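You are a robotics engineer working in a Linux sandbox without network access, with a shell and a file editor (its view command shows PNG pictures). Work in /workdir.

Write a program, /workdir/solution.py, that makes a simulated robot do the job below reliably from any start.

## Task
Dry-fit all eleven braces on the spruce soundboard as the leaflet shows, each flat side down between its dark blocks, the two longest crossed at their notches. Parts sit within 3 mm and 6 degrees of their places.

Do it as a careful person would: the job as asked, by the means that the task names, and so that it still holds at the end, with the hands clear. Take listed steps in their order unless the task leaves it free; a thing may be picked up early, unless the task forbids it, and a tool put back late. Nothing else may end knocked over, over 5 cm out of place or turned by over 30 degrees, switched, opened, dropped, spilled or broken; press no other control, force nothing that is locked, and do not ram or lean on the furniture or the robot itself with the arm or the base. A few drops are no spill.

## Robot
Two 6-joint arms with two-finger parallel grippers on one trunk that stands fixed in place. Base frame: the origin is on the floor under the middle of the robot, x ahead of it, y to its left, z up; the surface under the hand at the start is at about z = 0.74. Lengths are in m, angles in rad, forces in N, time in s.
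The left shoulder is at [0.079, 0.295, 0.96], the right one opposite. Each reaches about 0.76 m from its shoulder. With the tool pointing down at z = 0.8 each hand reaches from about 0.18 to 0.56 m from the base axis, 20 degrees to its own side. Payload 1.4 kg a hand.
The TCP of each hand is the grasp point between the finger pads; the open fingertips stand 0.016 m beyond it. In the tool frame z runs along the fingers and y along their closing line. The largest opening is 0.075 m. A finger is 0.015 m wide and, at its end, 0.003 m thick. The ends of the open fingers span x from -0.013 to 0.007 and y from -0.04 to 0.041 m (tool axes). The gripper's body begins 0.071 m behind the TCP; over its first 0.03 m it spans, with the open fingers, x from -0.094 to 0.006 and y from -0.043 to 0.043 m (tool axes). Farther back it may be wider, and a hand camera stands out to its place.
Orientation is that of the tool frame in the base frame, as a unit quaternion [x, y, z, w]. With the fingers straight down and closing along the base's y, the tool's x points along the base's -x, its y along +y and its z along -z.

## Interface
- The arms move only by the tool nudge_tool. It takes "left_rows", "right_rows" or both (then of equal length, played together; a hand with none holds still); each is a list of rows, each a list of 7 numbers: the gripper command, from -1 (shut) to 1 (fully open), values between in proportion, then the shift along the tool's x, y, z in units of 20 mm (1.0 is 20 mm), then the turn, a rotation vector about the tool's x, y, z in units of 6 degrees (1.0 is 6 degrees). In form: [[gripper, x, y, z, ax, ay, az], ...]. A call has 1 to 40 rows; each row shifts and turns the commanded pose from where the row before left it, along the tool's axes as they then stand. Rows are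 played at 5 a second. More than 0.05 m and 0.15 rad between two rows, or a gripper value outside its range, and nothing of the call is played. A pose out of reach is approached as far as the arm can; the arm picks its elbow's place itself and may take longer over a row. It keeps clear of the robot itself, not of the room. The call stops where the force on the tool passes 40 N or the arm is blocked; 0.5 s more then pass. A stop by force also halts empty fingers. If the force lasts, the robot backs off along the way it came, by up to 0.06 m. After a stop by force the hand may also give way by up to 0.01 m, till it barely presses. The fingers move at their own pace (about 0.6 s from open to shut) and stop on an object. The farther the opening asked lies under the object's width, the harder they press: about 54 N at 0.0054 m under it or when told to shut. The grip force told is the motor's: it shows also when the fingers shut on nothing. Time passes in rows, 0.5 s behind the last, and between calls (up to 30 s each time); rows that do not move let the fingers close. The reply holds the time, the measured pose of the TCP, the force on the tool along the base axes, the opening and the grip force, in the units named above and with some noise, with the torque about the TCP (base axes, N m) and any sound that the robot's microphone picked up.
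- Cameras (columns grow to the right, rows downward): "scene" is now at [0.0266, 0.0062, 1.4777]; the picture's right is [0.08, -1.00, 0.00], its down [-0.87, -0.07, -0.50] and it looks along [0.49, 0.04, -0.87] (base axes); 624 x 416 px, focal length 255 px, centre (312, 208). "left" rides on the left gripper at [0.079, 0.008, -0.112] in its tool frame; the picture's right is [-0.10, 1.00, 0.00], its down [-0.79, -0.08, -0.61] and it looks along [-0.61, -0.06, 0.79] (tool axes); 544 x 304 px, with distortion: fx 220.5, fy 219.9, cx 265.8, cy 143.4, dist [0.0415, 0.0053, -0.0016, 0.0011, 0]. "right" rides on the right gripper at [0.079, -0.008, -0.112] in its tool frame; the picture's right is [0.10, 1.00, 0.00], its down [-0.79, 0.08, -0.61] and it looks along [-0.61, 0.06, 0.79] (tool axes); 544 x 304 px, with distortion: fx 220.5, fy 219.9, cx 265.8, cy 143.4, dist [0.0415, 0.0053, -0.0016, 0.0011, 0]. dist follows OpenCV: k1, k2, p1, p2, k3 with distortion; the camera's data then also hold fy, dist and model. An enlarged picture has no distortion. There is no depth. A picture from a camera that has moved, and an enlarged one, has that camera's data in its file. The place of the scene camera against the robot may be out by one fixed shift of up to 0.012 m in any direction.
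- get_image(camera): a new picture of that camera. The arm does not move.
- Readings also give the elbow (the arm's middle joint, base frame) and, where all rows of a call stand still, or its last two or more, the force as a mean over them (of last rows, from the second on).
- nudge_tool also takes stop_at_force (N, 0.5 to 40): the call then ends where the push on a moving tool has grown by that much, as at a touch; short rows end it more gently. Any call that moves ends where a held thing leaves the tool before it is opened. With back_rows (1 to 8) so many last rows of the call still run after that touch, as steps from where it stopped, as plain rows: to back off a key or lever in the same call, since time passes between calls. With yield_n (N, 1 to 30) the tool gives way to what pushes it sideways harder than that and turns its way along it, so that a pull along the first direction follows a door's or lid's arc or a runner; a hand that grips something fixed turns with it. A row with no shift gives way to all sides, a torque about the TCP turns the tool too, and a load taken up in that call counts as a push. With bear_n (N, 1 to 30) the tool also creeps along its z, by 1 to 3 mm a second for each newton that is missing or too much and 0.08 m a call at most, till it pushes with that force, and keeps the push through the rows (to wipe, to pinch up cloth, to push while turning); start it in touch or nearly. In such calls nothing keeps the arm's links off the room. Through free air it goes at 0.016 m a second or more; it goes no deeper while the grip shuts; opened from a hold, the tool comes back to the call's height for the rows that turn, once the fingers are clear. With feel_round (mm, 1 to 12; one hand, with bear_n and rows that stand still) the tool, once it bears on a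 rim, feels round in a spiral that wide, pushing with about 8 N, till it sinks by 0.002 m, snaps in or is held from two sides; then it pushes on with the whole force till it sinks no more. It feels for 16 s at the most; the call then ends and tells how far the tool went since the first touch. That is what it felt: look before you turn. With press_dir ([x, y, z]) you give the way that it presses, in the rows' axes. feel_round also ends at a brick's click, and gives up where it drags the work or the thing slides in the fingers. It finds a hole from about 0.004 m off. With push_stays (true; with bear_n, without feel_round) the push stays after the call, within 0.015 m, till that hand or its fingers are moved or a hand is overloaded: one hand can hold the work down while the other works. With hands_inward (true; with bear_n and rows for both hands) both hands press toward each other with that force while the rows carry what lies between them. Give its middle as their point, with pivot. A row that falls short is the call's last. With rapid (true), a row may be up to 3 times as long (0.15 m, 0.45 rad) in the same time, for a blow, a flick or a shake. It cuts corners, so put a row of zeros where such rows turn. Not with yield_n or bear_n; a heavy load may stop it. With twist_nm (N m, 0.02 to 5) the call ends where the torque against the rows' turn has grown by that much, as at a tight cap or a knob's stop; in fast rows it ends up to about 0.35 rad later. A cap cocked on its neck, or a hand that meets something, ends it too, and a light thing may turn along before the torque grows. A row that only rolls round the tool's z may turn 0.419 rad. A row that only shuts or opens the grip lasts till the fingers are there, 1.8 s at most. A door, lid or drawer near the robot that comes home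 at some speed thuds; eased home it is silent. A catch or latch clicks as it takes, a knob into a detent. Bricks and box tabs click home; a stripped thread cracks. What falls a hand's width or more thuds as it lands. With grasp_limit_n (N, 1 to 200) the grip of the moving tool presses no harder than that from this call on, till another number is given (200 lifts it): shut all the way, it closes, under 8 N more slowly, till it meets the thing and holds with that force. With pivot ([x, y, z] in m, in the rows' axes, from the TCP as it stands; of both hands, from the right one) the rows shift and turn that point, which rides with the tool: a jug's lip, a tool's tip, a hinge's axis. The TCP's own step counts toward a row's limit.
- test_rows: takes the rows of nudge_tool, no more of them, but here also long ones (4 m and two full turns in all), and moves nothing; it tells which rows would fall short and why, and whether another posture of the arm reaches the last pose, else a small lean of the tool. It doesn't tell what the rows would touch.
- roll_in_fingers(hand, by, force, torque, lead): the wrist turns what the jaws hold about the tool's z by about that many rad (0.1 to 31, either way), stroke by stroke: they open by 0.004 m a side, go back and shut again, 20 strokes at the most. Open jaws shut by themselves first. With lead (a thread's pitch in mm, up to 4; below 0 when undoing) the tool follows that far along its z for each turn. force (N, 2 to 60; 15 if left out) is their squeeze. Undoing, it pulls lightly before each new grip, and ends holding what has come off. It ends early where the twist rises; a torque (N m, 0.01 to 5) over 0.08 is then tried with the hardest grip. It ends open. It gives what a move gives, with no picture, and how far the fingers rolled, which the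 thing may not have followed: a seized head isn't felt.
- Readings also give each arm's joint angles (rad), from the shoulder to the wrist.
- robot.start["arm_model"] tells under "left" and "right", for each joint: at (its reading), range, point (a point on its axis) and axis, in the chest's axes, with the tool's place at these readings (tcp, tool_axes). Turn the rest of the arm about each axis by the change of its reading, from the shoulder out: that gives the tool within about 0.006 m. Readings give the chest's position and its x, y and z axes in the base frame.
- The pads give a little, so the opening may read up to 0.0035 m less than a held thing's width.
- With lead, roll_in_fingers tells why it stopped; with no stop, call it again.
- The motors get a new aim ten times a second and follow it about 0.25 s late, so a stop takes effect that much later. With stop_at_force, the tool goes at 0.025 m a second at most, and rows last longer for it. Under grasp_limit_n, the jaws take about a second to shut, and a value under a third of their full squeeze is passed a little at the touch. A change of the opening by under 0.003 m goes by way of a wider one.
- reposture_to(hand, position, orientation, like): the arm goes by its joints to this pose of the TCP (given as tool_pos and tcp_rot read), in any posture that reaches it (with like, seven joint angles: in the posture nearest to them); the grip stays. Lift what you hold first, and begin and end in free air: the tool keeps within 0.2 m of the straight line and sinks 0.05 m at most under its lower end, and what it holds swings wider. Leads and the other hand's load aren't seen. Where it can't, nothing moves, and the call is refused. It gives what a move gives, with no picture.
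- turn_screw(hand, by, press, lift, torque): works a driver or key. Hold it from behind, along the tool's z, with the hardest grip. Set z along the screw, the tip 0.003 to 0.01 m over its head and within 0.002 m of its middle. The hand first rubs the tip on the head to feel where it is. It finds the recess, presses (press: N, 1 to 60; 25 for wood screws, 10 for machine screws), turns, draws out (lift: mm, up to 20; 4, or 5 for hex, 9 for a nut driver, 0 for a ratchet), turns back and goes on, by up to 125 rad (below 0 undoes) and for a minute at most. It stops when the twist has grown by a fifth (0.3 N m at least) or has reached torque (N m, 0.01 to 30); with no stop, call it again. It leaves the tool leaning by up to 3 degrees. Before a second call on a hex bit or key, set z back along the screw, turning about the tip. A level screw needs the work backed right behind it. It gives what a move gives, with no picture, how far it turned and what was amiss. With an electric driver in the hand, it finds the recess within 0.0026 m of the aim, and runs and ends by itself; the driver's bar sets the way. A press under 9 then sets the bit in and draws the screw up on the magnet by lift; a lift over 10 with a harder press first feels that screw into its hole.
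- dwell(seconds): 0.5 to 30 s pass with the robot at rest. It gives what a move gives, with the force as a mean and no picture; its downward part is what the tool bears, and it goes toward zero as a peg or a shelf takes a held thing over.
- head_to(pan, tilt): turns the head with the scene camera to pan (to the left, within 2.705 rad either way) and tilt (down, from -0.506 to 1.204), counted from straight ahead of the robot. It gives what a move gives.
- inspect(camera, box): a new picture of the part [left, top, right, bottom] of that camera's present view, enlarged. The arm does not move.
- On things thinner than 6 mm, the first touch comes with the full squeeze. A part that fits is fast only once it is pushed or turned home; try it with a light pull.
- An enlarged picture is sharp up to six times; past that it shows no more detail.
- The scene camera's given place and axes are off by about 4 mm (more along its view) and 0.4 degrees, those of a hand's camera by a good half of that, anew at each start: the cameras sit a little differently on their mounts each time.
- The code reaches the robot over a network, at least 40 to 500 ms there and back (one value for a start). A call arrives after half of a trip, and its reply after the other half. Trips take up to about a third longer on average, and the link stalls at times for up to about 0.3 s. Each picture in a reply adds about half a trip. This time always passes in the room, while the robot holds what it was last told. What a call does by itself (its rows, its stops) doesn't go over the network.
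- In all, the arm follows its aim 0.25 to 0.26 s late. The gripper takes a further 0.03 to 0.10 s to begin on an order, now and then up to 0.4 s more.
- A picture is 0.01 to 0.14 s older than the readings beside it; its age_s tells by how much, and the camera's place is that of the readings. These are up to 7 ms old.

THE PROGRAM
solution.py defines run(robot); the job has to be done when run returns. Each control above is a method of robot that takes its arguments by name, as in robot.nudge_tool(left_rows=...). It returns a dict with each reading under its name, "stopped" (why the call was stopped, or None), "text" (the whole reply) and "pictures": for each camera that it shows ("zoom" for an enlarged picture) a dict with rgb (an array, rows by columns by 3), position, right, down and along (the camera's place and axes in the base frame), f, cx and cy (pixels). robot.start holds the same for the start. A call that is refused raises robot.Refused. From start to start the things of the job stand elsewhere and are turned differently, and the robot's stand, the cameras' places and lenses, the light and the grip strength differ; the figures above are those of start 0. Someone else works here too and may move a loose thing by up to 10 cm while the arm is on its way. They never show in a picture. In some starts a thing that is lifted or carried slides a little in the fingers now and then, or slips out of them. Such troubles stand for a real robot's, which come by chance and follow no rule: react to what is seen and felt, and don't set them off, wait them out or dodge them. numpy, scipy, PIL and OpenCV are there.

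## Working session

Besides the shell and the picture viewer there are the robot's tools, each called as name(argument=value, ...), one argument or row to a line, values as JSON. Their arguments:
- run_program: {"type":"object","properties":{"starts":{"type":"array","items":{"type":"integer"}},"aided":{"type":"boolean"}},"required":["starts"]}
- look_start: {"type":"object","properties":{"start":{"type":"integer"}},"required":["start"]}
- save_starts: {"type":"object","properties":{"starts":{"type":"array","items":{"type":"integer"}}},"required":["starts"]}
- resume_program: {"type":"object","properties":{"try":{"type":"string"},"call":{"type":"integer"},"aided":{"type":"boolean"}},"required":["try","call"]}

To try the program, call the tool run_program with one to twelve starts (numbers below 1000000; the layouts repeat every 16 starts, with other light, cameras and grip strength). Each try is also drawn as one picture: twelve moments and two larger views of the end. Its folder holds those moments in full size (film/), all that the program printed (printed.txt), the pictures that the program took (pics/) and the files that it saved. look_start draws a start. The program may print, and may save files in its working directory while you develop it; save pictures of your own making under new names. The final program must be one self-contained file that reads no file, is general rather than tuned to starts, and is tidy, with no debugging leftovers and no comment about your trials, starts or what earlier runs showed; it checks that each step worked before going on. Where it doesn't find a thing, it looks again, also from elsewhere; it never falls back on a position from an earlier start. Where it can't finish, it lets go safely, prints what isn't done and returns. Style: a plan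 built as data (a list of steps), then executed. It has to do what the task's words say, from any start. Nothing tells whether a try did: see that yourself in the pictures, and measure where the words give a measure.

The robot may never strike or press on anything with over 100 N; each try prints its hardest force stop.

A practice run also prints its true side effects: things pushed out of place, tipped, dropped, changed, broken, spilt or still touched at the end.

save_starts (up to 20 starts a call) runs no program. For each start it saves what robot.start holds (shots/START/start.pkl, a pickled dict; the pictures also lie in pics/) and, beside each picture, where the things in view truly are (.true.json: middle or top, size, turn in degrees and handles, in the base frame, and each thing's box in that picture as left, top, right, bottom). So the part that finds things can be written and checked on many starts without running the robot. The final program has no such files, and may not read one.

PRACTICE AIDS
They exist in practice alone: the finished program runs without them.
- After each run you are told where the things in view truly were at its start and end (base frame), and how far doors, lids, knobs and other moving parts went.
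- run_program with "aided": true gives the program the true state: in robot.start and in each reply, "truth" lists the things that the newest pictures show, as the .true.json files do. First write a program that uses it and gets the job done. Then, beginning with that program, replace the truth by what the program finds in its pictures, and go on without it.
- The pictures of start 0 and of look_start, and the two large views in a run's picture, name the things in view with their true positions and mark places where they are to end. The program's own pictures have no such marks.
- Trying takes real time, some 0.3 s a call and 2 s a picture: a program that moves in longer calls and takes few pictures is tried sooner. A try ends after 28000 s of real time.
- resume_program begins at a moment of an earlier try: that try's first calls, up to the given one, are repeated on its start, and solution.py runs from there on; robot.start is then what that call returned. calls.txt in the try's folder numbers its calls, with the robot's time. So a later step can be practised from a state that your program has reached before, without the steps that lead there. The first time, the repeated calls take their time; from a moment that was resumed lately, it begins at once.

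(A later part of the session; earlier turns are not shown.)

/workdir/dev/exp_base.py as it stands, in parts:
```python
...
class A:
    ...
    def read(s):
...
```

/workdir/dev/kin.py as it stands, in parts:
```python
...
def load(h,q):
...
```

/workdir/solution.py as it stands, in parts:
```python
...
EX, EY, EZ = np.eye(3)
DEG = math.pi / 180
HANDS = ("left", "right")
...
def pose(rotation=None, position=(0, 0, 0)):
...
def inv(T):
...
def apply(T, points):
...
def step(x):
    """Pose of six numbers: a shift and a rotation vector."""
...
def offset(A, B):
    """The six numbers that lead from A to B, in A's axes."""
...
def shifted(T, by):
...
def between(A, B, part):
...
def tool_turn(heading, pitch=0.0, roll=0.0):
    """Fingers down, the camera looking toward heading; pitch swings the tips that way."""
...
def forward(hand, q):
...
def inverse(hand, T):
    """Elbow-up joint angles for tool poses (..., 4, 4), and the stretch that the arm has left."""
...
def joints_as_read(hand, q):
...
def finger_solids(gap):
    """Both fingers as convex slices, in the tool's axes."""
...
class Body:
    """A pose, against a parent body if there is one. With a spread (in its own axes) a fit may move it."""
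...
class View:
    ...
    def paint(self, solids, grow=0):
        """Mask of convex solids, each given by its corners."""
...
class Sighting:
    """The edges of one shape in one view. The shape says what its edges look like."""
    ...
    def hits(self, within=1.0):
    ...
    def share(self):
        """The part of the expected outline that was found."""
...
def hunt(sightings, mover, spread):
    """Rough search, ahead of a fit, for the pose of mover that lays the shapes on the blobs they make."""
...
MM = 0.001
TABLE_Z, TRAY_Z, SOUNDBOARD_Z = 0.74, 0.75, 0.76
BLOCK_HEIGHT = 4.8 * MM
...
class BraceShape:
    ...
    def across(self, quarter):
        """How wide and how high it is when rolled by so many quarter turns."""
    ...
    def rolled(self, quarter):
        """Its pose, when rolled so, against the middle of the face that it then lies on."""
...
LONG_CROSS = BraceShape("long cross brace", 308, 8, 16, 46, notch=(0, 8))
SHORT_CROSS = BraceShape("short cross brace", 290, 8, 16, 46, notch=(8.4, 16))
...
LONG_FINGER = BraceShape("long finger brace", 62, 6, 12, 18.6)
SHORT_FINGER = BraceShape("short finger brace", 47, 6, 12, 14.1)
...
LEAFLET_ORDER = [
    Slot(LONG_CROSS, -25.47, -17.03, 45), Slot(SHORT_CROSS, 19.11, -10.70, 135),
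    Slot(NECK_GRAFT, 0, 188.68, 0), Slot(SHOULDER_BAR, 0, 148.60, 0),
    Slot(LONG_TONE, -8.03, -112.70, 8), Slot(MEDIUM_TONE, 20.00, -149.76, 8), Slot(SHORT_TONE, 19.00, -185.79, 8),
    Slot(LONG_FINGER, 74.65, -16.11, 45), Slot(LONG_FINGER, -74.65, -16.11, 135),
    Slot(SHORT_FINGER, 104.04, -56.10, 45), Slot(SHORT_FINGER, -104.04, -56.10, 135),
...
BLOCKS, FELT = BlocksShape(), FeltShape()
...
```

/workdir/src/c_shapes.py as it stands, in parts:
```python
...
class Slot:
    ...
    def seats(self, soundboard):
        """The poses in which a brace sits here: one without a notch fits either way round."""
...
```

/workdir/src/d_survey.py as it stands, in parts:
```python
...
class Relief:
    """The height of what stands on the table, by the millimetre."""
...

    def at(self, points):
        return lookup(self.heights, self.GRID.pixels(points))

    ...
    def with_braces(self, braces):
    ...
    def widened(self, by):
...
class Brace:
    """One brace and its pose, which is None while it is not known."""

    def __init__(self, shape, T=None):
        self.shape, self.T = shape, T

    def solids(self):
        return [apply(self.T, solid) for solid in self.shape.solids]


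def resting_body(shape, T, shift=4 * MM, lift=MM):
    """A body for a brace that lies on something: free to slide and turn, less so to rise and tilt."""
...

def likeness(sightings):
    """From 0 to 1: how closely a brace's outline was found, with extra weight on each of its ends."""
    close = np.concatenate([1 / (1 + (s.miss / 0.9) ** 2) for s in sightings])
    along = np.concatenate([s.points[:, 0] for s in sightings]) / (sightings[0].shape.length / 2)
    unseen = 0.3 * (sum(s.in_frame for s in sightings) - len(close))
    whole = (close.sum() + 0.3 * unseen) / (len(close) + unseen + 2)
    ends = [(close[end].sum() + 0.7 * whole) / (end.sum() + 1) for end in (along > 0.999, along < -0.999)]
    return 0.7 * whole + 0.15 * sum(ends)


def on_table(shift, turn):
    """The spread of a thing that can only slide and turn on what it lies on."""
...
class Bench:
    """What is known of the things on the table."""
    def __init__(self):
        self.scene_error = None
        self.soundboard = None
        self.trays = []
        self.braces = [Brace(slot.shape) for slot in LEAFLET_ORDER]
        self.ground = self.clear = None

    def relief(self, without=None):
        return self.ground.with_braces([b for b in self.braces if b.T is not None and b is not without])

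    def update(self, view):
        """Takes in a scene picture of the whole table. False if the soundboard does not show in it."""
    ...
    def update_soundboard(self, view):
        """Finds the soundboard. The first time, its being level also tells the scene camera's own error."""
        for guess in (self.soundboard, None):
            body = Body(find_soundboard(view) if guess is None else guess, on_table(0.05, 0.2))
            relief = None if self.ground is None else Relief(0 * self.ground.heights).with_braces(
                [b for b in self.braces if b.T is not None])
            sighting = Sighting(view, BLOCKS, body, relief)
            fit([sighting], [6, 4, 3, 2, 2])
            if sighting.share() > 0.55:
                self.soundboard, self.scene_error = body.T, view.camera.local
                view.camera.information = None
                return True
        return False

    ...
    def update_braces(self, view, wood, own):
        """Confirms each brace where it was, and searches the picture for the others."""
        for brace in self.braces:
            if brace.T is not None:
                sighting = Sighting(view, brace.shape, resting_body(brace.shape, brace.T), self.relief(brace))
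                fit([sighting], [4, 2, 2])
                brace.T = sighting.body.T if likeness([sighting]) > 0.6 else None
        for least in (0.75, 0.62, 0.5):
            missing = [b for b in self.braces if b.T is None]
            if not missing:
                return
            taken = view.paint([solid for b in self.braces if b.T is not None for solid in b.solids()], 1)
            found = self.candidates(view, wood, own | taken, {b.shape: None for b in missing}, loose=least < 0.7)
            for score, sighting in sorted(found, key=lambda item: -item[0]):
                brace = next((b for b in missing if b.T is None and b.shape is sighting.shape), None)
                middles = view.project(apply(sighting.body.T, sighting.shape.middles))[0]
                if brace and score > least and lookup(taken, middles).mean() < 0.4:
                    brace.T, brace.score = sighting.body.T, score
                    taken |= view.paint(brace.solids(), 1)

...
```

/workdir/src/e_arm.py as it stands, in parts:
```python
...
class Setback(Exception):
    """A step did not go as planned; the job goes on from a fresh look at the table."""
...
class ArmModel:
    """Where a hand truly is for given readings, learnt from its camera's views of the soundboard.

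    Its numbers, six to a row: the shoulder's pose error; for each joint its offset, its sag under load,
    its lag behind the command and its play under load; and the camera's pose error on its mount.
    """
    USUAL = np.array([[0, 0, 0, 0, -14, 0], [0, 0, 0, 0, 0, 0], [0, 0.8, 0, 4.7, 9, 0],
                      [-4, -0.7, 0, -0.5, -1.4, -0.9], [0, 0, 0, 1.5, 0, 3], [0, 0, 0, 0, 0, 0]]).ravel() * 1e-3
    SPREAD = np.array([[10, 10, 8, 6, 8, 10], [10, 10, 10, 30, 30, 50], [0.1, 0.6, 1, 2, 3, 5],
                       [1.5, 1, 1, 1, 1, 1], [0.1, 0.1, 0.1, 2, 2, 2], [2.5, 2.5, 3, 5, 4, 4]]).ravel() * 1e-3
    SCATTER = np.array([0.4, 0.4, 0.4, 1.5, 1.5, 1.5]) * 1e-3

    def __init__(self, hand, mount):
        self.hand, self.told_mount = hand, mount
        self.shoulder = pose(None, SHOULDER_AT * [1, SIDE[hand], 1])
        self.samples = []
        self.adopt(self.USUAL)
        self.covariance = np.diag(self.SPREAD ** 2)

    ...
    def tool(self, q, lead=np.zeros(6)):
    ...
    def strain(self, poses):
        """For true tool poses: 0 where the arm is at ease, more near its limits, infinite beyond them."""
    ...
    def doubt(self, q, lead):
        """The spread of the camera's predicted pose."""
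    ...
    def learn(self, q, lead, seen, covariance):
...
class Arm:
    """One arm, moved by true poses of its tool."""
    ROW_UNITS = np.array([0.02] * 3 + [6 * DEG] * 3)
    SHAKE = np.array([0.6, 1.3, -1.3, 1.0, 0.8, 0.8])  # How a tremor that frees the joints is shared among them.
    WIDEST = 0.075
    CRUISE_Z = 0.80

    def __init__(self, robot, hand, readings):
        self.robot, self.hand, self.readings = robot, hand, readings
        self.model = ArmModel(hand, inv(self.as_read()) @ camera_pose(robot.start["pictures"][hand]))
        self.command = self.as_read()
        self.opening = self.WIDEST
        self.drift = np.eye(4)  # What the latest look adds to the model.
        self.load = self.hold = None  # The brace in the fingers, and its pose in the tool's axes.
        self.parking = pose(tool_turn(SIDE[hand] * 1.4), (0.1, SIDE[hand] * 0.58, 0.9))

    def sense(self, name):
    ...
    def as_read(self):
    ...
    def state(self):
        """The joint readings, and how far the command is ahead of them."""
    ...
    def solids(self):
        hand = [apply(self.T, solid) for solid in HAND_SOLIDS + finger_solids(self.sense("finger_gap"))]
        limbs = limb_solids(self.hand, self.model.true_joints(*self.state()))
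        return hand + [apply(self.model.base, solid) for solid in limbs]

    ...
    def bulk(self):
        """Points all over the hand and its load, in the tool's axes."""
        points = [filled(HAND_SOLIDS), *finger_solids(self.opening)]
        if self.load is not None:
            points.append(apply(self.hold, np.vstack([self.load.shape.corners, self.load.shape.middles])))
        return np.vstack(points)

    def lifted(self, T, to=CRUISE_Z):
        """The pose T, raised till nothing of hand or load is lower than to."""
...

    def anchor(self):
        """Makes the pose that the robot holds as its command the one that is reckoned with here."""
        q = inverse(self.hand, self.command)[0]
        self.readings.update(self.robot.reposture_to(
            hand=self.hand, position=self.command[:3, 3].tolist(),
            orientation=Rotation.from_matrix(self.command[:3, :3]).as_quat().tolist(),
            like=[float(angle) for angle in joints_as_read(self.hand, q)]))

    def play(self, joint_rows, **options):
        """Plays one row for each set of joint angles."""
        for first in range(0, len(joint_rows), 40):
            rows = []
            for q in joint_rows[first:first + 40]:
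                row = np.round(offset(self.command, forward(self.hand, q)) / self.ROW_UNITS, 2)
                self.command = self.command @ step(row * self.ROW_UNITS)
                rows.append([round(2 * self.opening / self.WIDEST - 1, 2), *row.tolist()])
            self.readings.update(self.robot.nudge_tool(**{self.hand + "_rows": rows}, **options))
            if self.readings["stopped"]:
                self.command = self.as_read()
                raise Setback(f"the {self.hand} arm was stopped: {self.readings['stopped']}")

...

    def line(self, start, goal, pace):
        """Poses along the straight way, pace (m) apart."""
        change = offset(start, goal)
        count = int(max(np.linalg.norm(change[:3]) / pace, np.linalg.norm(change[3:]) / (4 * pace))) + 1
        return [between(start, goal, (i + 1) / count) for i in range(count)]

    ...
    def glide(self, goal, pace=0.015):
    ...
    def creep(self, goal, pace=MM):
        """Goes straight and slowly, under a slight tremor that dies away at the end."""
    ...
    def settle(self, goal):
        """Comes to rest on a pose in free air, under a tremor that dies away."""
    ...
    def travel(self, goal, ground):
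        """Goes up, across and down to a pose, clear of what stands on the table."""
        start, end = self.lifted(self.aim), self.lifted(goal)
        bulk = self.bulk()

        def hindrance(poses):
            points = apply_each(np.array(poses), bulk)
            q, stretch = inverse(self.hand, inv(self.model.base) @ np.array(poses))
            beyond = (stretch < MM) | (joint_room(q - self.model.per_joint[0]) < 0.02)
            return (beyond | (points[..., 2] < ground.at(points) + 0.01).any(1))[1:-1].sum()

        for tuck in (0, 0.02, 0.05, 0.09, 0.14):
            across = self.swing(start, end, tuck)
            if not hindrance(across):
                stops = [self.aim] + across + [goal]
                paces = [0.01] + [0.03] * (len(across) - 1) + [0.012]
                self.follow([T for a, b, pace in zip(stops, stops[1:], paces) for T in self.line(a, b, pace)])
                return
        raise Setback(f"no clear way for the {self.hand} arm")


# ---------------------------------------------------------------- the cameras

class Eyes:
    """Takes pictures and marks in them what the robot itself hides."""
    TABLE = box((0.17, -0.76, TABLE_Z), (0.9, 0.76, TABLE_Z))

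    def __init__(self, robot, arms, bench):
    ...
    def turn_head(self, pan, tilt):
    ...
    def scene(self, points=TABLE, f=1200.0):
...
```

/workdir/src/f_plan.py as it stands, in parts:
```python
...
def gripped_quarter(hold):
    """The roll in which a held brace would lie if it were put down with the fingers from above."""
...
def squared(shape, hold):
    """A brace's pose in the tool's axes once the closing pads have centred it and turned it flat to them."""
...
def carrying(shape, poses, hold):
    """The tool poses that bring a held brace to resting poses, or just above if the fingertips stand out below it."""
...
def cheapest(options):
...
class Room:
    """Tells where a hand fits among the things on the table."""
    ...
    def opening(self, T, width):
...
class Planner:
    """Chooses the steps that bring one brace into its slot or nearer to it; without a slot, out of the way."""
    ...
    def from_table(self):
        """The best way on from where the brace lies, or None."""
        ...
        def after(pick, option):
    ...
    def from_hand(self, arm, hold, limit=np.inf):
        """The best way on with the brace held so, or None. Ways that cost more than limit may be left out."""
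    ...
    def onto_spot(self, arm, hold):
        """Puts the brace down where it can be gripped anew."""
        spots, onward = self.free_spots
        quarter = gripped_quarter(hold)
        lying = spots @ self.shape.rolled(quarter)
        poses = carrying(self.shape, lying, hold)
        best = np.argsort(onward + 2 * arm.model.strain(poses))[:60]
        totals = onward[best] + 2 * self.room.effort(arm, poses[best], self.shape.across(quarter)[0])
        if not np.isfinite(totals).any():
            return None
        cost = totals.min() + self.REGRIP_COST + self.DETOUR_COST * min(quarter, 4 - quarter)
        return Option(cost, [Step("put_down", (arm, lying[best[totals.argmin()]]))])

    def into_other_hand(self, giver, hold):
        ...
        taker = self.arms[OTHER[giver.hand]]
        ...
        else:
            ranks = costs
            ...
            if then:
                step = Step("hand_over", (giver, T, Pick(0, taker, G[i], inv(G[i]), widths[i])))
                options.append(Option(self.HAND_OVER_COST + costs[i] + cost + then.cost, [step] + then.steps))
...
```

```bash
cd /workdir && python3 - <<'E'
p='src/e_arm.py';s=open(p).read()
s=s.replace("[0, 0.8, 0, 4.7, 9, 0]","[0, 0.8, 0, 5.2, 9.7, 0]").replace("[10, 10, 10, 30, 30, 50], [0.1, 0.6, 1, 2, 3, 5]","[10, 10, 10, 40, 40, 50], [0.1, 0.4, 0.7, 1, 2, 5]").replace("[[10, 10, 8, 6, 8, 10]","[[12, 10, 8, 6, 8, 10]").replace("[2.5, 2.5, 3, 5, 4, 4]","[2.5, 2.5, 4, 5, 4, 4]")
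a=s.index("    def anchor(self):");b=s.index("    def line(self")
s=s[:a]+'''    def trust(self, camera):
        """Goes by the pose in which a look has found the hand's camera."""
        self.drift = camera.T @ inv(self.model.tool(*self.state()) @ self.model.mount)

    def anchor(self):
        """Makes the pose that the robot holds as its command the one that is reckoned with here."""
        q = inverse(self.hand, self.command)[0]
        try:
            self.readings.update(self.robot.reposture_to(
                hand=self.hand, position=self.command[:3, 3].tolist(),
                orientation=Rotation.from_matrix(self.command[:3, :3]).as_quat().tolist(),
                like=[float(angle) for angle in joints_as_read(self.hand, q)]))
        except self.robot.Refused:
            self.command = self.as_read()

    def play(self, joint_rows, **options):
        """Plays one row for each set of joint angles."""
        for first in range(0, len(joint_rows), 40):
            rows = []
            for q in joint_rows[first:first + 40]:
                row = np.round(offset(self.command, forward(self.hand, q)) / self.ROW_UNITS, 2)
                self.command = self.command @ step(row * self.ROW_UNITS)
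                rows.append([round(2 * self.opening / self.WIDEST - 1, 2), *row.tolist()])
            try:
                self.readings.update(self.robot.nudge_tool(**{self.hand + "_rows": rows}, **options))
                hitch = self.readings["stopped"]
            except self.robot.Refused as refusal:
                hitch = refusal
            if hitch or np.linalg.norm(offset(self.command, self.as_read()) * [1, 1, 1, 0.2, 0.2, 0.2]) > 0.025:
                self.command = self.as_read()
                raise Setback(f"the {self.hand} arm did not get there: {hitch or 'it fell short'}")

    def set_opening(self, opening):
        self.opening = float(opening)
        self.play([inverse(self.hand, self.command)[0]] * 5, grasp_limit_n=self.SQUEEZE)

    def grips(self, width):
        """Whether the shut fingers hold something of that width."""
        return max(width - 4 * MM, 1.5 * MM) < self.sense("finger_gap") < width + 1.5 * MM

'''+s[b:]
s=s.replace("    CRUISE_Z = 0.80\n","    CRUISE_Z = 0.80\n    SQUEEZE = 25\n")
s=s.replace("*finger_solids(self.opening)]","*finger_solids(max(self.opening, 0.015))]")
s=s.replace("beyond = (stretch < MM) |","beyond = (stretch < -15 * MM) |")
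s=s.replace('''        raise Setback(f"no clear way for the {self.hand} arm")
''','''        raise Setback(f"no clear way for the {self.hand} arm")

    def park(self, ground):
        """Goes out of the other arm's way and of the scene camera's view of the table."""
        if np.linalg.norm(offset(self.T, self.parking)) > 0.1:
            self.travel(self.parking, ground)
            self.anchor()
        self.drift = np.eye(4)
''')
open(p,'w').write(s)

p='src/d_survey.py';s=open(p).read()
s=s.replace('''            relief = None if self.ground is None else Relief(0 * self.ground.heights).with_braces(
                [b for b in self.braces if b.T is not None])
            sighting = Sighting(view, BLOCKS, body, relief)
            fit([sighting], [6, 4, 3, 2, 2])
            if sighting.share() > 0.55:
''','''            sighting = self.blocks_in(view, body)
            fit([sighting], [6, 4, 3, 2, 2])
            if sighting.share() > 0.55:
                for brace in self.lying():
                    if brace.T[2, 3] > SOUNDBOARD_Z - 3 * MM:
                        brace.T = body.T @ inv(self.soundboard) @ brace.T
''')
s=s.replace('''    def relief(self, without=None):
        return self.ground.with_braces([b for b in self.braces if b.T is not None and b is not without])
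''','''    def lying(self, without=None):
        return [brace for brace in self.braces if brace.T is not None and brace is not without]

    def missing(self):
        return [brace for brace in self.braces if brace.T is None and not brace.held]

    def relief(self, without=None):
        return self.ground.with_braces(self.lying(without))

    def blocks_in(self, view, body=None, hidden=None):
        """The sighting of the soundboard's blocks, less what the braces hide of them."""
        return Sighting(view, BLOCKS, body or Body(self.soundboard), Relief.level().with_braces(self.lying()), hidden)

    def seated_in(self, slot):
        """The brace that sits in a slot, or None."""
        for brace, seat in itertools.product(self.lying(), slot.seats(self.soundboard)):
            if brace.shape is slot.shape and sits(slot.shape, brace.T, seat):
                return brace
        return None
''')
s=s.replace("        self.ground = self.clear = None\n","        self.ground, self.clear = Relief.level(), None\n")
s=s.replace('''    def at(self, points):
''','''    @classmethod
    def level(cls):
        return cls(np.full(cls.GRID.shape, TABLE_Z, np.float32))

    def at(self, points):
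''')
s=s.replace('''    """One brace and its pose, which is None while it is not known."""

    def __init__(self, shape, T=None):
        self.shape, self.T = shape, T
''','''    """One brace and its pose, which is None while it is held or not found."""

    def __init__(self, shape):
        self.shape, self.T, self.held = shape, None, False
''')
s=s.replace('''        for brace in self.braces:
            if brace.T is not None:
                sighting = Sighting(view, brace.shape, resting_body(brace.shape, brace.T), self.relief(brace))
                fit([sighting], [4, 2, 2])
                brace.T = sighting.body.T if likeness([sighting]) > 0.6 else None
''','''        for brace in self.lying():
            sighting = Sighting(view, brace.shape, resting_body(brace.shape, brace.T), self.relief(brace))
            fit([sighting], [4, 2, 2])
            brace.T = sighting.body.T if likeness([sighting]) > 0.6 else None
''')
s=s.replace("missing = [b for b in self.braces if b.T is None]","missing = self.missing()").replace("for b in self.braces if b.T is not None for solid","for b in self.lying() for solid").replace("brace.T, brace.score = sighting.body.T, score","brace.T = sighting.body.T")
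s=s.replace('''def likeness(sightings):''','''def sits(shape, T, seat):
    """Whether a brace at the pose T stands upright with both ends down between the blocks of a seat."""
    misses = apply(inv(seat) @ T, shape.ends) - shape.ends
    return np.abs(misses).max() < 2.2 * MM and T[2, 2] > math.cos(8 * DEG)


def likeness(sightings):''')
open(p,'w').write(s)
E
cat > src/g_work.py <<'E'


# ---------------------------------------------------------------- doing the work

def viewpoints(arm, bench, random, count):
    """Tool poses over the soundboard whose views together tell most about an arm's errors."""
    blocks, bulk, ground = apply(bench.soundboard, BLOCKS.middles), arm.bulk(), bench.relief().widened(0.02)
    poses = []
    for _ in range(4000):
        at = apply(bench.soundboard, random.uniform((-0.2, -0.25, 0), (0.15, 0.25, 0)))
        out = at - arm.model.shoulder[:3, 3]
        heading, pitch, roll = random.uniform((-1.8, -0.3, -0.3), (1.8, 0.7, 0.3))
        T = pose(tool_turn(math.atan2(out[1], out[0]) + heading, pitch, roll), at)
        T = shifted(T, (random.uniform(0.815, 0.86) - apply(T, bulk)[:, 2].min()) * EZ)
        X, points = apply(inv(T @ arm.model.mount), blocks), apply(T, bulk)
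        seen = (np.abs(X[:, :2]) < X[:, 2:] * (1.1, 0.6)).all(1) & (X[:, 2] < 0.35)
        if seen.sum() >= 24 and arm.model.strain(T) < 0.2 and (points[:, 2] > ground.at(points) + 0.03).all():
            poses.append(T)
            if len(poses) == 200:
                break
    lessons = [arm.model.camera(inverse(arm.hand, T)[0], np.zeros(6))[1] / ArmModel.SCATTER[:, None] for T in poses]
    covariance, chosen = arm.model.covariance, []
    for _ in range(min(count, len(poses))):
        best = np.argmax([np.linalg.slogdet(np.eye(6) + J @ covariance @ J.T)[1] for J in lessons])
        J = lessons.pop(best)
        chosen.append(poses.pop(best))
        covariance = np.linalg.inv(np.linalg.inv(covariance) + J.T @ J)
    return sorted(chosen, key=lambda T: inverse(arm.hand, T)[0][5])


class Workshop:
    """The robot at the bench. Its public methods are the actions that steps name."""

    def __init__(self, robot):
        readings = dict(robot.start)
        self.arms = {hand: Arm(robot, hand, readings) for hand in HANDS}
        self.bench = Bench()
        self.eyes = Eyes(robot, self.arms, self.bench)
        self.random = np.random.default_rng(0)
        self.overview = None

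    def perform(self, steps):
        for step_ in steps:
            getattr(self, step_.action)(*step_.details)

    # ------------------------------------------------------------ looking

    def get_ready(self):
        for arm in self.arms.values():
            arm.anchor()
        self.eyes.turn_head(0.0, 1.0)

    def survey(self):
        """Takes the arms aside and finds the soundboard and the braces anew."""
        for arm in self.arms.values():
            arm.park(self.bench.ground)
        self.overview = self.eyes.scene()
        if not self.bench.update(self.overview):
            raise Setback("the soundboard is not to be seen")

    def calibrate(self, arm):
        """Learns an arm's errors from its camera's views of the blocks."""
        for T in viewpoints(arm, self.bench, self.random, 12):
            arm.travel(shifted(T, 0.02 * (len(arm.model.samples) < 3) * EZ), self.bench.ground)
            camera = Body(arm.T @ arm.model.mount, [0.03] * 3 + [0.15] * 3)
            blocks = self.bench.blocks_in(self.eyes.hand(arm, camera))
            hunt([blocks], camera, 1.3 * arm.model.doubt(*arm.state()) + MM)
            fit([blocks], [5, 3, 2, 2])
            if blocks.share() > 0.7:
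                arm.model.learn(*arm.state(), camera.T, camera.covariance)
        arm.park(self.bench.ground)
        if len(arm.model.samples) < 8:
            raise Setback(f"the {arm.hand} camera did not find the soundboard often enough")

    def view_from(self, arm):
        return self.eyes.hand(arm, Body(arm.T @ arm.model.mount, 1.5 * arm.model.doubt(*arm.state())))

    def examine(self, arm, brace):
        """Finds out, from just above a brace, how exactly it lies under this hand."""
        shape, relief, near = brace.shape, self.bench.relief(brace), self.view_from(arm)
        far = self.eyes.scene(apply(brace.T, shape.corners), 1500.0)
        astray = 0.3 * MM + 0.005 * np.linalg.norm(brace.T[:3, 3] - self.bench.soundboard[:3, 3])
        far.camera = Body(far.T, parent=Body(np.eye(4), on_table(astray, 0.001)))
        body = resting_body(shape, brace.T, lift=2 * MM)
        sightings = [Sighting(view, shape, body, relief) for view in (near, far)]
        fit(sightings + [self.bench.blocks_in(near)], [7, 4, 3, 2, 2])
        if likeness(sightings[:1]) < 0.45:
            raise Setback(f"the {shape.name} does not lie where it was")
        arm.trust(near.camera)
        brace.T = body.T

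    def look_in_hand(self, arm):
        """Finds out how the brace sits in the fingers, and where the hand is over the soundboard."""
        shape, near = arm.load.shape, self.view_from(arm)
        if arm.sense("finger_gap") < 1.5 * MM:
            raise Setback(f"the {shape.name} slipped out of the fingers")
        far = self.eyes.scene(apply(arm.T @ arm.hold, shape.corners), 1500.0)
        pads = pose((arm.hold @ inv(shape.rolled(gripped_quarter(arm.hold))))[:3, :3], PAD_POINT)
        slide = Body(inv(arm.model.mount) @ pads, [4 * MM, 1.5 * MM, 1.5 * MM, 0.02, 0.05, 0.01], near.camera)
        body = Body(inv(pads) @ arm.hold, parent=slide)
        solids = [apply(body.T, solid) for solid in shape.solids]
        blocks = [self.bench.blocks_in(view, hidden=view.hidden | view.paint(solids, 4)) for view in (near, far)]
        far.camera = Body(far.T, parent=Body(np.eye(4), on_table(MM, 0.002)))
        sightings = [Sighting(view, shape, body) for view in (near, far)]
        fit(sightings + blocks, [7, 4, 3, 2, 2])
        arm.trust(near.camera)
        arm.hold = inv(arm.T) @ body.T

    # ------------------------------------------------------------ handling

    def pick_up(self, brace, pick):
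        arm, shape = pick.arm, brace.shape
        arm.opening = arm.WIDEST
        arm.travel(arm.lifted(brace.T @ pick.grip), self.bench.ground)
        self.examine(arm, brace)
        goal = brace.T @ pick.grip
        arm.opening = Room(self.bench.relief(brace)).opening(goal, pick.width)
        arm.settle(shifted(goal, 0.02 * EZ))
        arm.creep(goal, 2 * MM)
        self.close_on(brace, pick, goal)
        arm.glide(shifted(arm.aim, 0.025 * EZ), 4 * MM)

    def close_on(self, brace, pick, goal):
        arm = pick.arm
        hold = squared(brace.shape, inv(arm.T) @ goal @ pick.hold)
        arm.set_opening(0)
        if not arm.grips(pick.width):
            arm.set_opening(pick.width + 0.012)
            raise Setback(f"the fingers did not get hold of the {brace.shape.name}")
        arm.load, arm.hold, brace.T, brace.held = brace, hold, None, True

    def let_go(self, arm, T, most=0.02):
        """Opens the fingers a little round a brace that rests at T, and draws them up and away."""
        brace, width = arm.load, arm.load.shape.across(gripped_quarter(arm.hold))[0]
        arm.set_opening(min(Room(self.bench.relief()).opening(arm.T, width), width + most))
        arm.load, brace.T, brace.held = None, T, False
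        arm.glide(shifted(arm.T, 0.025 * EZ), 5 * MM)

    def put_down(self, arm, T):
        shape = arm.load.shape
        arm.travel(arm.lifted(T @ inv(arm.hold)), self.bench.ground)
        self.look_in_hand(arm)
        goal = carrying(shape, T, arm.hold)
        arm.glide(shifted(goal, 0.02 * EZ))
        arm.creep(shifted(goal, -2 * MM * EZ), 2 * MM)
        self.let_go(arm, T)

    def insert(self, arm, seat):
        """Lowers the held brace between its blocks, and lets go once it is down."""
        brace, shape = arm.load, arm.load.shape
        over = (LONG_CROSS.height if shape in (SHORT_CROSS, LONG_FINGER, SHORT_FINGER) else BLOCK_HEIGHT) + 5 * MM

        def tool_at(height, aside=np.zeros(3)):
            return carrying(shape, shifted(seat, height * EZ + aside), arm.hold)

        arm.travel(arm.lifted(tool_at(0)), self.bench.ground)
        self.look_in_hand(arm)
        arm.settle(tool_at(over))
        self.look_in_hand(arm)
        arm.creep(tool_at(-2 * MM))
        aside = np.zeros(3)
        for _ in range(6):
            self.look_in_hand(arm)
            if sits(shape, arm.T @ arm.hold, seat):
                break
            aside += (seat - arm.T @ arm.hold)[:3, 3] * [1, 1, 0]
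            arm.creep(tool_at(-3 * MM, aside))
        self.let_go(arm, arm.T @ arm.hold, 0.012)
        arm.opening = arm.WIDEST
        arm.glide(arm.lifted(arm.aim))
        self.examine(arm, brace)

    def hand_over(self, giver, T, pick):
        brace, taker = giver.load, pick.arm
        giver.travel(T @ inv(giver.hold), self.bench.ground)
        self.look_in_hand(giver)
        goal = giver.T @ giver.hold @ pick.grip
        taker.opening = pick.width + 0.024
        taker.travel(goal @ STAND_OFF, self.bench.ground)
        taker.settle(between(goal, goal @ STAND_OFF, 0.6))
        taker.creep(goal, 2.5 * MM)
        self.close_on(brace, pick, goal)
        giver.set_opening(giver.sense("finger_gap") + 0.02)
        giver.load = None
        giver.glide(giver.aim @ STAND_OFF, 8 * MM)
        giver.park(self.bench.ground)

    def drag(self, brace, arm, touch, shift):
        arm.opening = arm.WIDEST
        arm.travel(arm.lifted(brace.T @ touch), self.bench.ground)
        self.examine(arm, brace)
        pressed = shifted(brace.T @ touch, -4 * MM * EZ)
        arm.opening = 0.0
        arm.settle(shifted(pressed, 0.02 * EZ))
        arm.creep(pressed, 2 * MM)
        arm.creep(shifted(pressed, 1.2 * shift), 2 * MM)

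    # ------------------------------------------------------------ the job

    def fit_brace(self, slot):
        for _ in range(6):
            if self.bench.seated_in(slot):
                return
            try:
                self.perform(self.next_steps(slot))
            except Setback as setback:
                print(setback)
                for arm in self.arms.values():
                    if arm.load is not None and arm.sense("finger_gap") < 1.5 * MM:
                        arm.load.held, arm.load = False, None
            self.survey()
        raise Setback(f"the {slot.shape.name} could not be seated")

    def next_steps(self, slot):
        for arm in self.arms.values():
            if arm.load is not None:
                return Planner(self.arms, self.bench, arm.load, slot, self.random).from_hand(arm, arm.hold).steps
        seated = [self.bench.seated_in(other) for other in LEAFLET_ORDER]
        loose = [brace for brace in self.bench.lying() if brace.shape is slot.shape and brace not in seated]
        best = cheapest(Planner(self.arms, self.bench, brace, slot, self.random).from_table() for brace in loose)
        if best is None:
            raise Setback(f"no {slot.shape.name} is to be seen within reach")
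        return best.steps


def run(robot):
    workshop = Workshop(robot)
    plan = [Step("get_ready", ()), Step("survey", ())]
    plan += [Step("calibrate", (arm,)) for arm in workshop.arms.values()]
    plan += [Step("fit_brace", (slot,)) for slot in LEAFLET_ORDER]
    try:
        workshop.perform(plan)
    except Setback as setback:
        print(setback)
E
cat > dev/hooks.py <<'E'


# ======== dev hooks
import pickle, time, traceback
np.set_printoptions(precision=1, suppress=True, linewidth=200, sign=' ')
DEV = dict(n=0, fit=None, ws=None, truth=[], calls=0, t=0)
_fit = fit
def fit(S, r):
    DEV['fit'] = S
    return _fit(S, r)
class Spy:
    def __init__(s, r): s._r = r
    def __getattr__(s, k):
        f = getattr(s._r, k)
        if k in ('start', 'Refused'): return f
        def g(**kw):
            DEV['calls'] += 1
            try: r = f(**kw)
            except s._r.Refused as e: log('REFUSED', k, e); raise
            if r.get('truth'): DEV['truth'] = r['truth']
            DEV['t'] = r.get('time', DEV['t'])
            if k in ('nudge_tool', 'reposture_to'):
                odd = [l for l in r['text'].splitlines() if not l.startswith(('time', 'left_', 'right_', 'chest', 'head'))]
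                key = ''.join(c for c in ' '.join(odd) if not c.isdigit())
                if DEV.setdefault(key, 0) < 2 or r['stopped'] or 'short' in key: log('TEXT', k, ' | '.join(odd)[:400])
                DEV[key] += 1
            return r
        return g
def log(*a):
    with open('log.txt', 'a') as f: print('%4d %4.0f' % (DEV['calls'], DEV['t']), *a, file=f)
def ends(shape, T, seat): return (apply(inv(seat) @ T, shape.ends) - shape.ends).ravel()[[0, 1, 4, 2, 5]] * 1e3
def nearest_seat(shape, T):
    return min((s for sl in LEAFLET_ORDER if sl.shape is shape for s in sl.seats(DEV['ws'].bench.soundboard)), key=lambda s: np.linalg.norm(offset(s, T)))
def keep(tag):
    S = [s for s in DEV['fit']]; views = list(dict.fromkeys(s.view for s in S)); out = []
    for v in views:
        out.append(dict(jpg=cv2.imencode('.jpg', v.rgb.astype('u1')[..., ::-1], [1, 96, cv2.IMWRITE_JPEG_SAMPLING_FACTOR, cv2.IMWRITE_JPEG_SAMPLING_FACTOR_444])[1], f=v.f, centre=v.centre, T=v.T, hidden=cv2.imencode('.png', v.hidden)[1],
                        S=[(getattr(s.shape, 'name', 'blocks'), s.body.T, s.points.astype('f4'), s.miss.astype('f4')) for s in S if s.view is v]))
    b = DEV['ws'].bench
    with open('looks.pkl', 'ab') as f: pickle.dump(dict(call=DEV['calls'], tag=tag, views=out, board=b.soundboard, braces=[r.T for r in b.braces], truth=DEV['truth'], arms={h: (a.T, a.hold, a.model.mount, a.sense('finger_gap')) for h, a in DEV['ws'].arms.items()}), f)
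    return ' '.join('%d/%d' % (s.hits().sum(), len(s.miss)) for s in S)
def hook(cls, name, before=None, after=None):
    f = getattr(cls, name)
    def g(*a, **k):
        c = before(*a) if before else None
        try: return f(*a, **k)
        except Setback as e:
            if not hasattr(e, 'told'): e.told = 1; log('SETBACK', e)
            raise
        finally:
            if after:
                try: after(c, *a)
                except Exception as e: log('hook failed', name, repr(e))
    setattr(cls, name, g)
def dpick(p):
    G = inv(p.hold); return '%s%+.0f/%.0f q%d roll%.0f c%.1f' % (p.arm.hand[0].upper(), apply(G, PAD_POINT)[0] * 1e3, math.asin(-G[0, 2] * np.sign(G[0, 0])) / DEG, gripped_quarter(p.hold), np.linalg.norm(offset(G, p.grip)[3:]) / DEG, p.cost)
def where(arm):
    if arm.load is None or DEV.get('seat') is None: return ''
    return 'ends %s' % ends(arm.load.shape, arm.T @ arm.hold, DEV['seat'])
hook(Workshop, '__init__', lambda w, r: DEV.update(ws=w))
hook(Workshop, 'pick_up', lambda w, b, p: (DEV.update(seat=None), log('== PICK', b.shape.name, dpick(p), b.T[:3, 3] * 1e3)))
hook(Workshop, 'hand_over', lambda w, g, T, p: (DEV.update(seat=T), log('== HANDOVER', dpick(p), T[:3, 3] * 1e3)))
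hook(Workshop, 'insert', lambda w, a, T: (DEV.update(seat=T), log('== INSERT')))
hook(Workshop, 'put_down', lambda w, a, T: (DEV.update(seat=T), log('== PUT', T[:3, 3] * 1e3)))
hook(Workshop, 'drag', lambda w, b, a, t, s: log('== DRAG', b.shape.name, s * 1e3))
hook(Workshop, 'calibrate', None, lambda c, w, a: log('calib', a.hand, len(a.model.samples), np.std([offset(a.model.camera(q, l)[0], s) for q, l, s, _ in a.model.samples], 0) * 1e3))
hook(Workshop, 'close_on', lambda w, b, p, g: offset(g, p.arm.T), lambda c, w, b, p, g: log('  close: off', c * 1e3, 'gap %.1f of %.1f' % (p.arm.sense('finger_gap') * 1e3, p.width * 1e3), 'F', p.arm.sense('grasp_force')))
def _ex(c, w, a, b):
    S = [s for s in DEV['fit'] if s.shape is b.shape]; T = S[0].body.T; e = ends(b.shape, T, nearest_seat(b.shape, T))
    log('  examine', keep('examine'), 'like', ['%.2f' % likeness([s]) for s in S], 'moved', ends(b.shape, T, c), 'roll %.0f' % (offset(c, T)[3] / DEG), 'drift', (a.T - inv(a.drift) @ a.T)[:3, 3] * 1e3, 'SEAT %s' % e if np.abs(e).max() < 30 else '')
hook(Workshop, 'examine', lambda w, a, b: b.T, _ex)
def _lh(c, w, a):
    S = [s for s in DEV['fit'] if s.shape is a.load.shape]
    log('  inhand', keep('inhand'), ' '.join('%.2f' % likeness([s]) for s in S), 'slid', ends(a.load.shape, a.hold, c), where(a))
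hook(Workshop, 'look_in_hand', lambda w, a: a.hold, _lh)
for _n in ('creep', 'settle'):
    hook(Arm, _n, None, lambda c, a, *r, _n=_n: a.load is not None and log('  ' + _n, where(a), 'F', a.sense('ft_force')))
def _sv(c, w):
    b = w.bench; DEV['fit'] = [Sighting(w.overview, BLOCKS, Body(b.soundboard))]; keep('survey')
    log('survey', ''.join('X' if b.seated_in(s) else '.' for s in LEAFLET_ORDER), 'board', offset(c, b.soundboard)[[0, 1, 5]] * 1e3 if c is not None else b.soundboard[:2, 3] * 1e3, 'missing', [r.shape.name for r in b.missing()])
hook(Workshop, 'survey', lambda w: w.bench.soundboard, _sv)
_run = run
def run(robot):
    t0 = time.time()
    try: _run(Spy(robot))
    except Exception: log(traceback.format_exc()); print(traceback.format_exc()[-600:])
    print('end', DEV['t'], 'real %.0f cpu %.0f' % (time.time() - t0, time.process_time()))
E
cat > mk.sh <<'E'
# sh mk.sh [dev files...] : build solution.py
cat src/*.py "$@" > solution.py && python3 -c "import ast;ast.parse(open('solution.py').read())" && wc -l solution.py
E
cat > dev/few.py <<'E'
_fb = Workshop.fit_brace
Workshop.fit_brace = lambda w, slot: _fb(w, slot) if LEAFLET_ORDER.index(slot) < 3 else None
E
sh mk.sh dev/hooks.py dev/few.py; rm -rf runs/010*/pics
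```

```text
1877 solution.py
```

run_program(
  starts=[0,9],
  aided=true,
)

```text
start 0: the program ran to its end; ended at 152 s after 57 calls; force stops 0; side effects: none; picture: runs/011_start0/film.png
truly, at the start (base frame, m): long cross brace middle [0.404, 0.364, 0.758], turned -5.0 degrees; thick shoulder bar middle [0.46, 0.407, 0.758], turned -5.0 degrees; short finger brace middle [0.294, 0.422, 0.756], turned -5.0 degrees; short tone bar middle [0.357, 0.528, 0.752], turned 84.0 degrees; long finger brace middle [0.403, 0.461, 0.756], turned -5.0 degrees; long finger brace middle [0.301, 0.47, 0.756], turned -5.0 degrees; short cross brace middle [0.387, -0.232, 0.758], turned -163.0 degrees; long tone bar middle [0.425, -0.423, 0.747], turned 152.0 degrees; short finger brace middle [0.295, -0.287, 0.756], turned 0.0 degrees; medium tone bar middle [0.59, -0.282, 0.753], turned 120.0 degrees; flat neck graft middle [0.312, -0.335, 0.754], turned 0.0 degrees; spruce soundboard middle [0.405, 0.05, 0.752], turned -90.0 degrees; grey brace board middle [0.408, 0.412, 0.747], turned -95.0 degrees; black brace board middle [0.4, -0.287, 0.747], turned -90.0 degrees; bracing leaflet middle [0.697, 0.024, 0.873], turned -91.0 degrees
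truly, at the end (base frame, m): long cross brace middle [0.404, 0.364, 0.758], turned -5.0 degrees; thick shoulder bar middle [0.46, 0.407, 0.758], turned -5.0 degrees; short finger brace middle [0.294, 0.422, 0.756], turned -5.0 degrees; short tone bar middle [0.357, 0.528, 0.752], turned 84.0 degrees; long finger brace middle [0.403, 0.461, 0.756], turned -5.0 degrees; long finger brace middle [0.301, 0.47, 0.756], turned -5.0 degrees; short cross brace middle [0.387, -0.232, 0.758], turned -163.0 degrees; long tone bar middle [0.425, -0.423, 0.747], turned 152.0 degrees; short finger brace middle [0.295, -0.287, 0.756], turned 0.0 degrees; medium tone bar middle [0.59, -0.282, 0.753], turned 120.0 degrees; flat neck graft middle [0.312, -0.335, 0.754], turned 0.0 degrees; spruce soundboard middle [0.405, 0.05, 0.752], turned -90.0 degrees; black brace board middle [0.4, -0.287, 0.747], turned -90.0 degrees; grey brace board middle [0.408, 0.412, 0.747], turned -95.0 degrees
the right arm did not get there: it fell short
end 151.8 real 86 cpu 10

start 9: the program ran to its end; ended at 880 s after 407 calls; force stops 0; side effects: br graft is still touched; picture: runs/011_start9/film.png
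truly, at the start (base frame, m): long cross brace middle [0.4, 0.239, 0.758], turned 0.0 degrees; thick shoulder bar middle [0.499, 0.382, 0.757], turned -94.0 degrees; short finger brace middle [0.285, 0.287, 0.756], turned 0.0 degrees; short tone bar middle [0.353, 0.444, 0.746], turned -144.0 degrees; long finger brace middle [0.39, 0.335, 0.756], turned 0.0 degrees; long finger brace middle [0.288, 0.335, 0.756], turned 0.0 degrees; short cross brace middle [0.417, -0.319, 0.758], turned 1.0 degrees; long tone bar middle [0.57, -0.432, 0.757], turned 159.0 degrees; short finger brace middle [0.312, -0.368, 0.756], turned 1.0 degrees; medium tone bar middle [0.496, -0.532, 0.747], turned -158.0 degrees; flat neck graft middle [0.272, -0.454, 0.753], turned 48.0 degrees; grey brace board middle [0.4, 0.287, 0.747], turned -90.0 degrees; spruce soundboard middle [0.405, -0.05, 0.752], turned -90.0 degrees; black brace board middle [0.417, -0.367, 0.747], turned -89.0 degrees
truly, at the end (base frame, m): long cross brace middle [0.38, -0.068, 0.768], turned -135.0 degrees; thick shoulder bar middle [0.499, 0.382, 0.757], turned -94.0 degrees; short finger brace middle [0.285, 0.287, 0.756], turned 0.0 degrees; short tone bar middle [0.353, 0.444, 0.746], turned -144.0 degrees; long finger brace middle [0.39, 0.335, 0.756], turned 0.0 degrees; long finger brace middle [0.288, 0.335, 0.756], turned 0.0 degrees; short cross brace middle [0.424, -0.061, 0.768], turned -45.0 degrees; long tone bar middle [0.57, -0.432, 0.757], turned 159.0 degrees; short finger brace middle [0.312, -0.368, 0.756], turned 1.0 degrees; medium tone bar middle [0.496, -0.532, 0.747], turned -158.0 degrees; black brace board middle [0.417, -0.367, 0.747], turned -89.0 degrees
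the left arm did not get there: row 22 steps farther than a row can; nothing moved
the flat neck graft could not be seated
end 875.0 real 662 cpu 38
```

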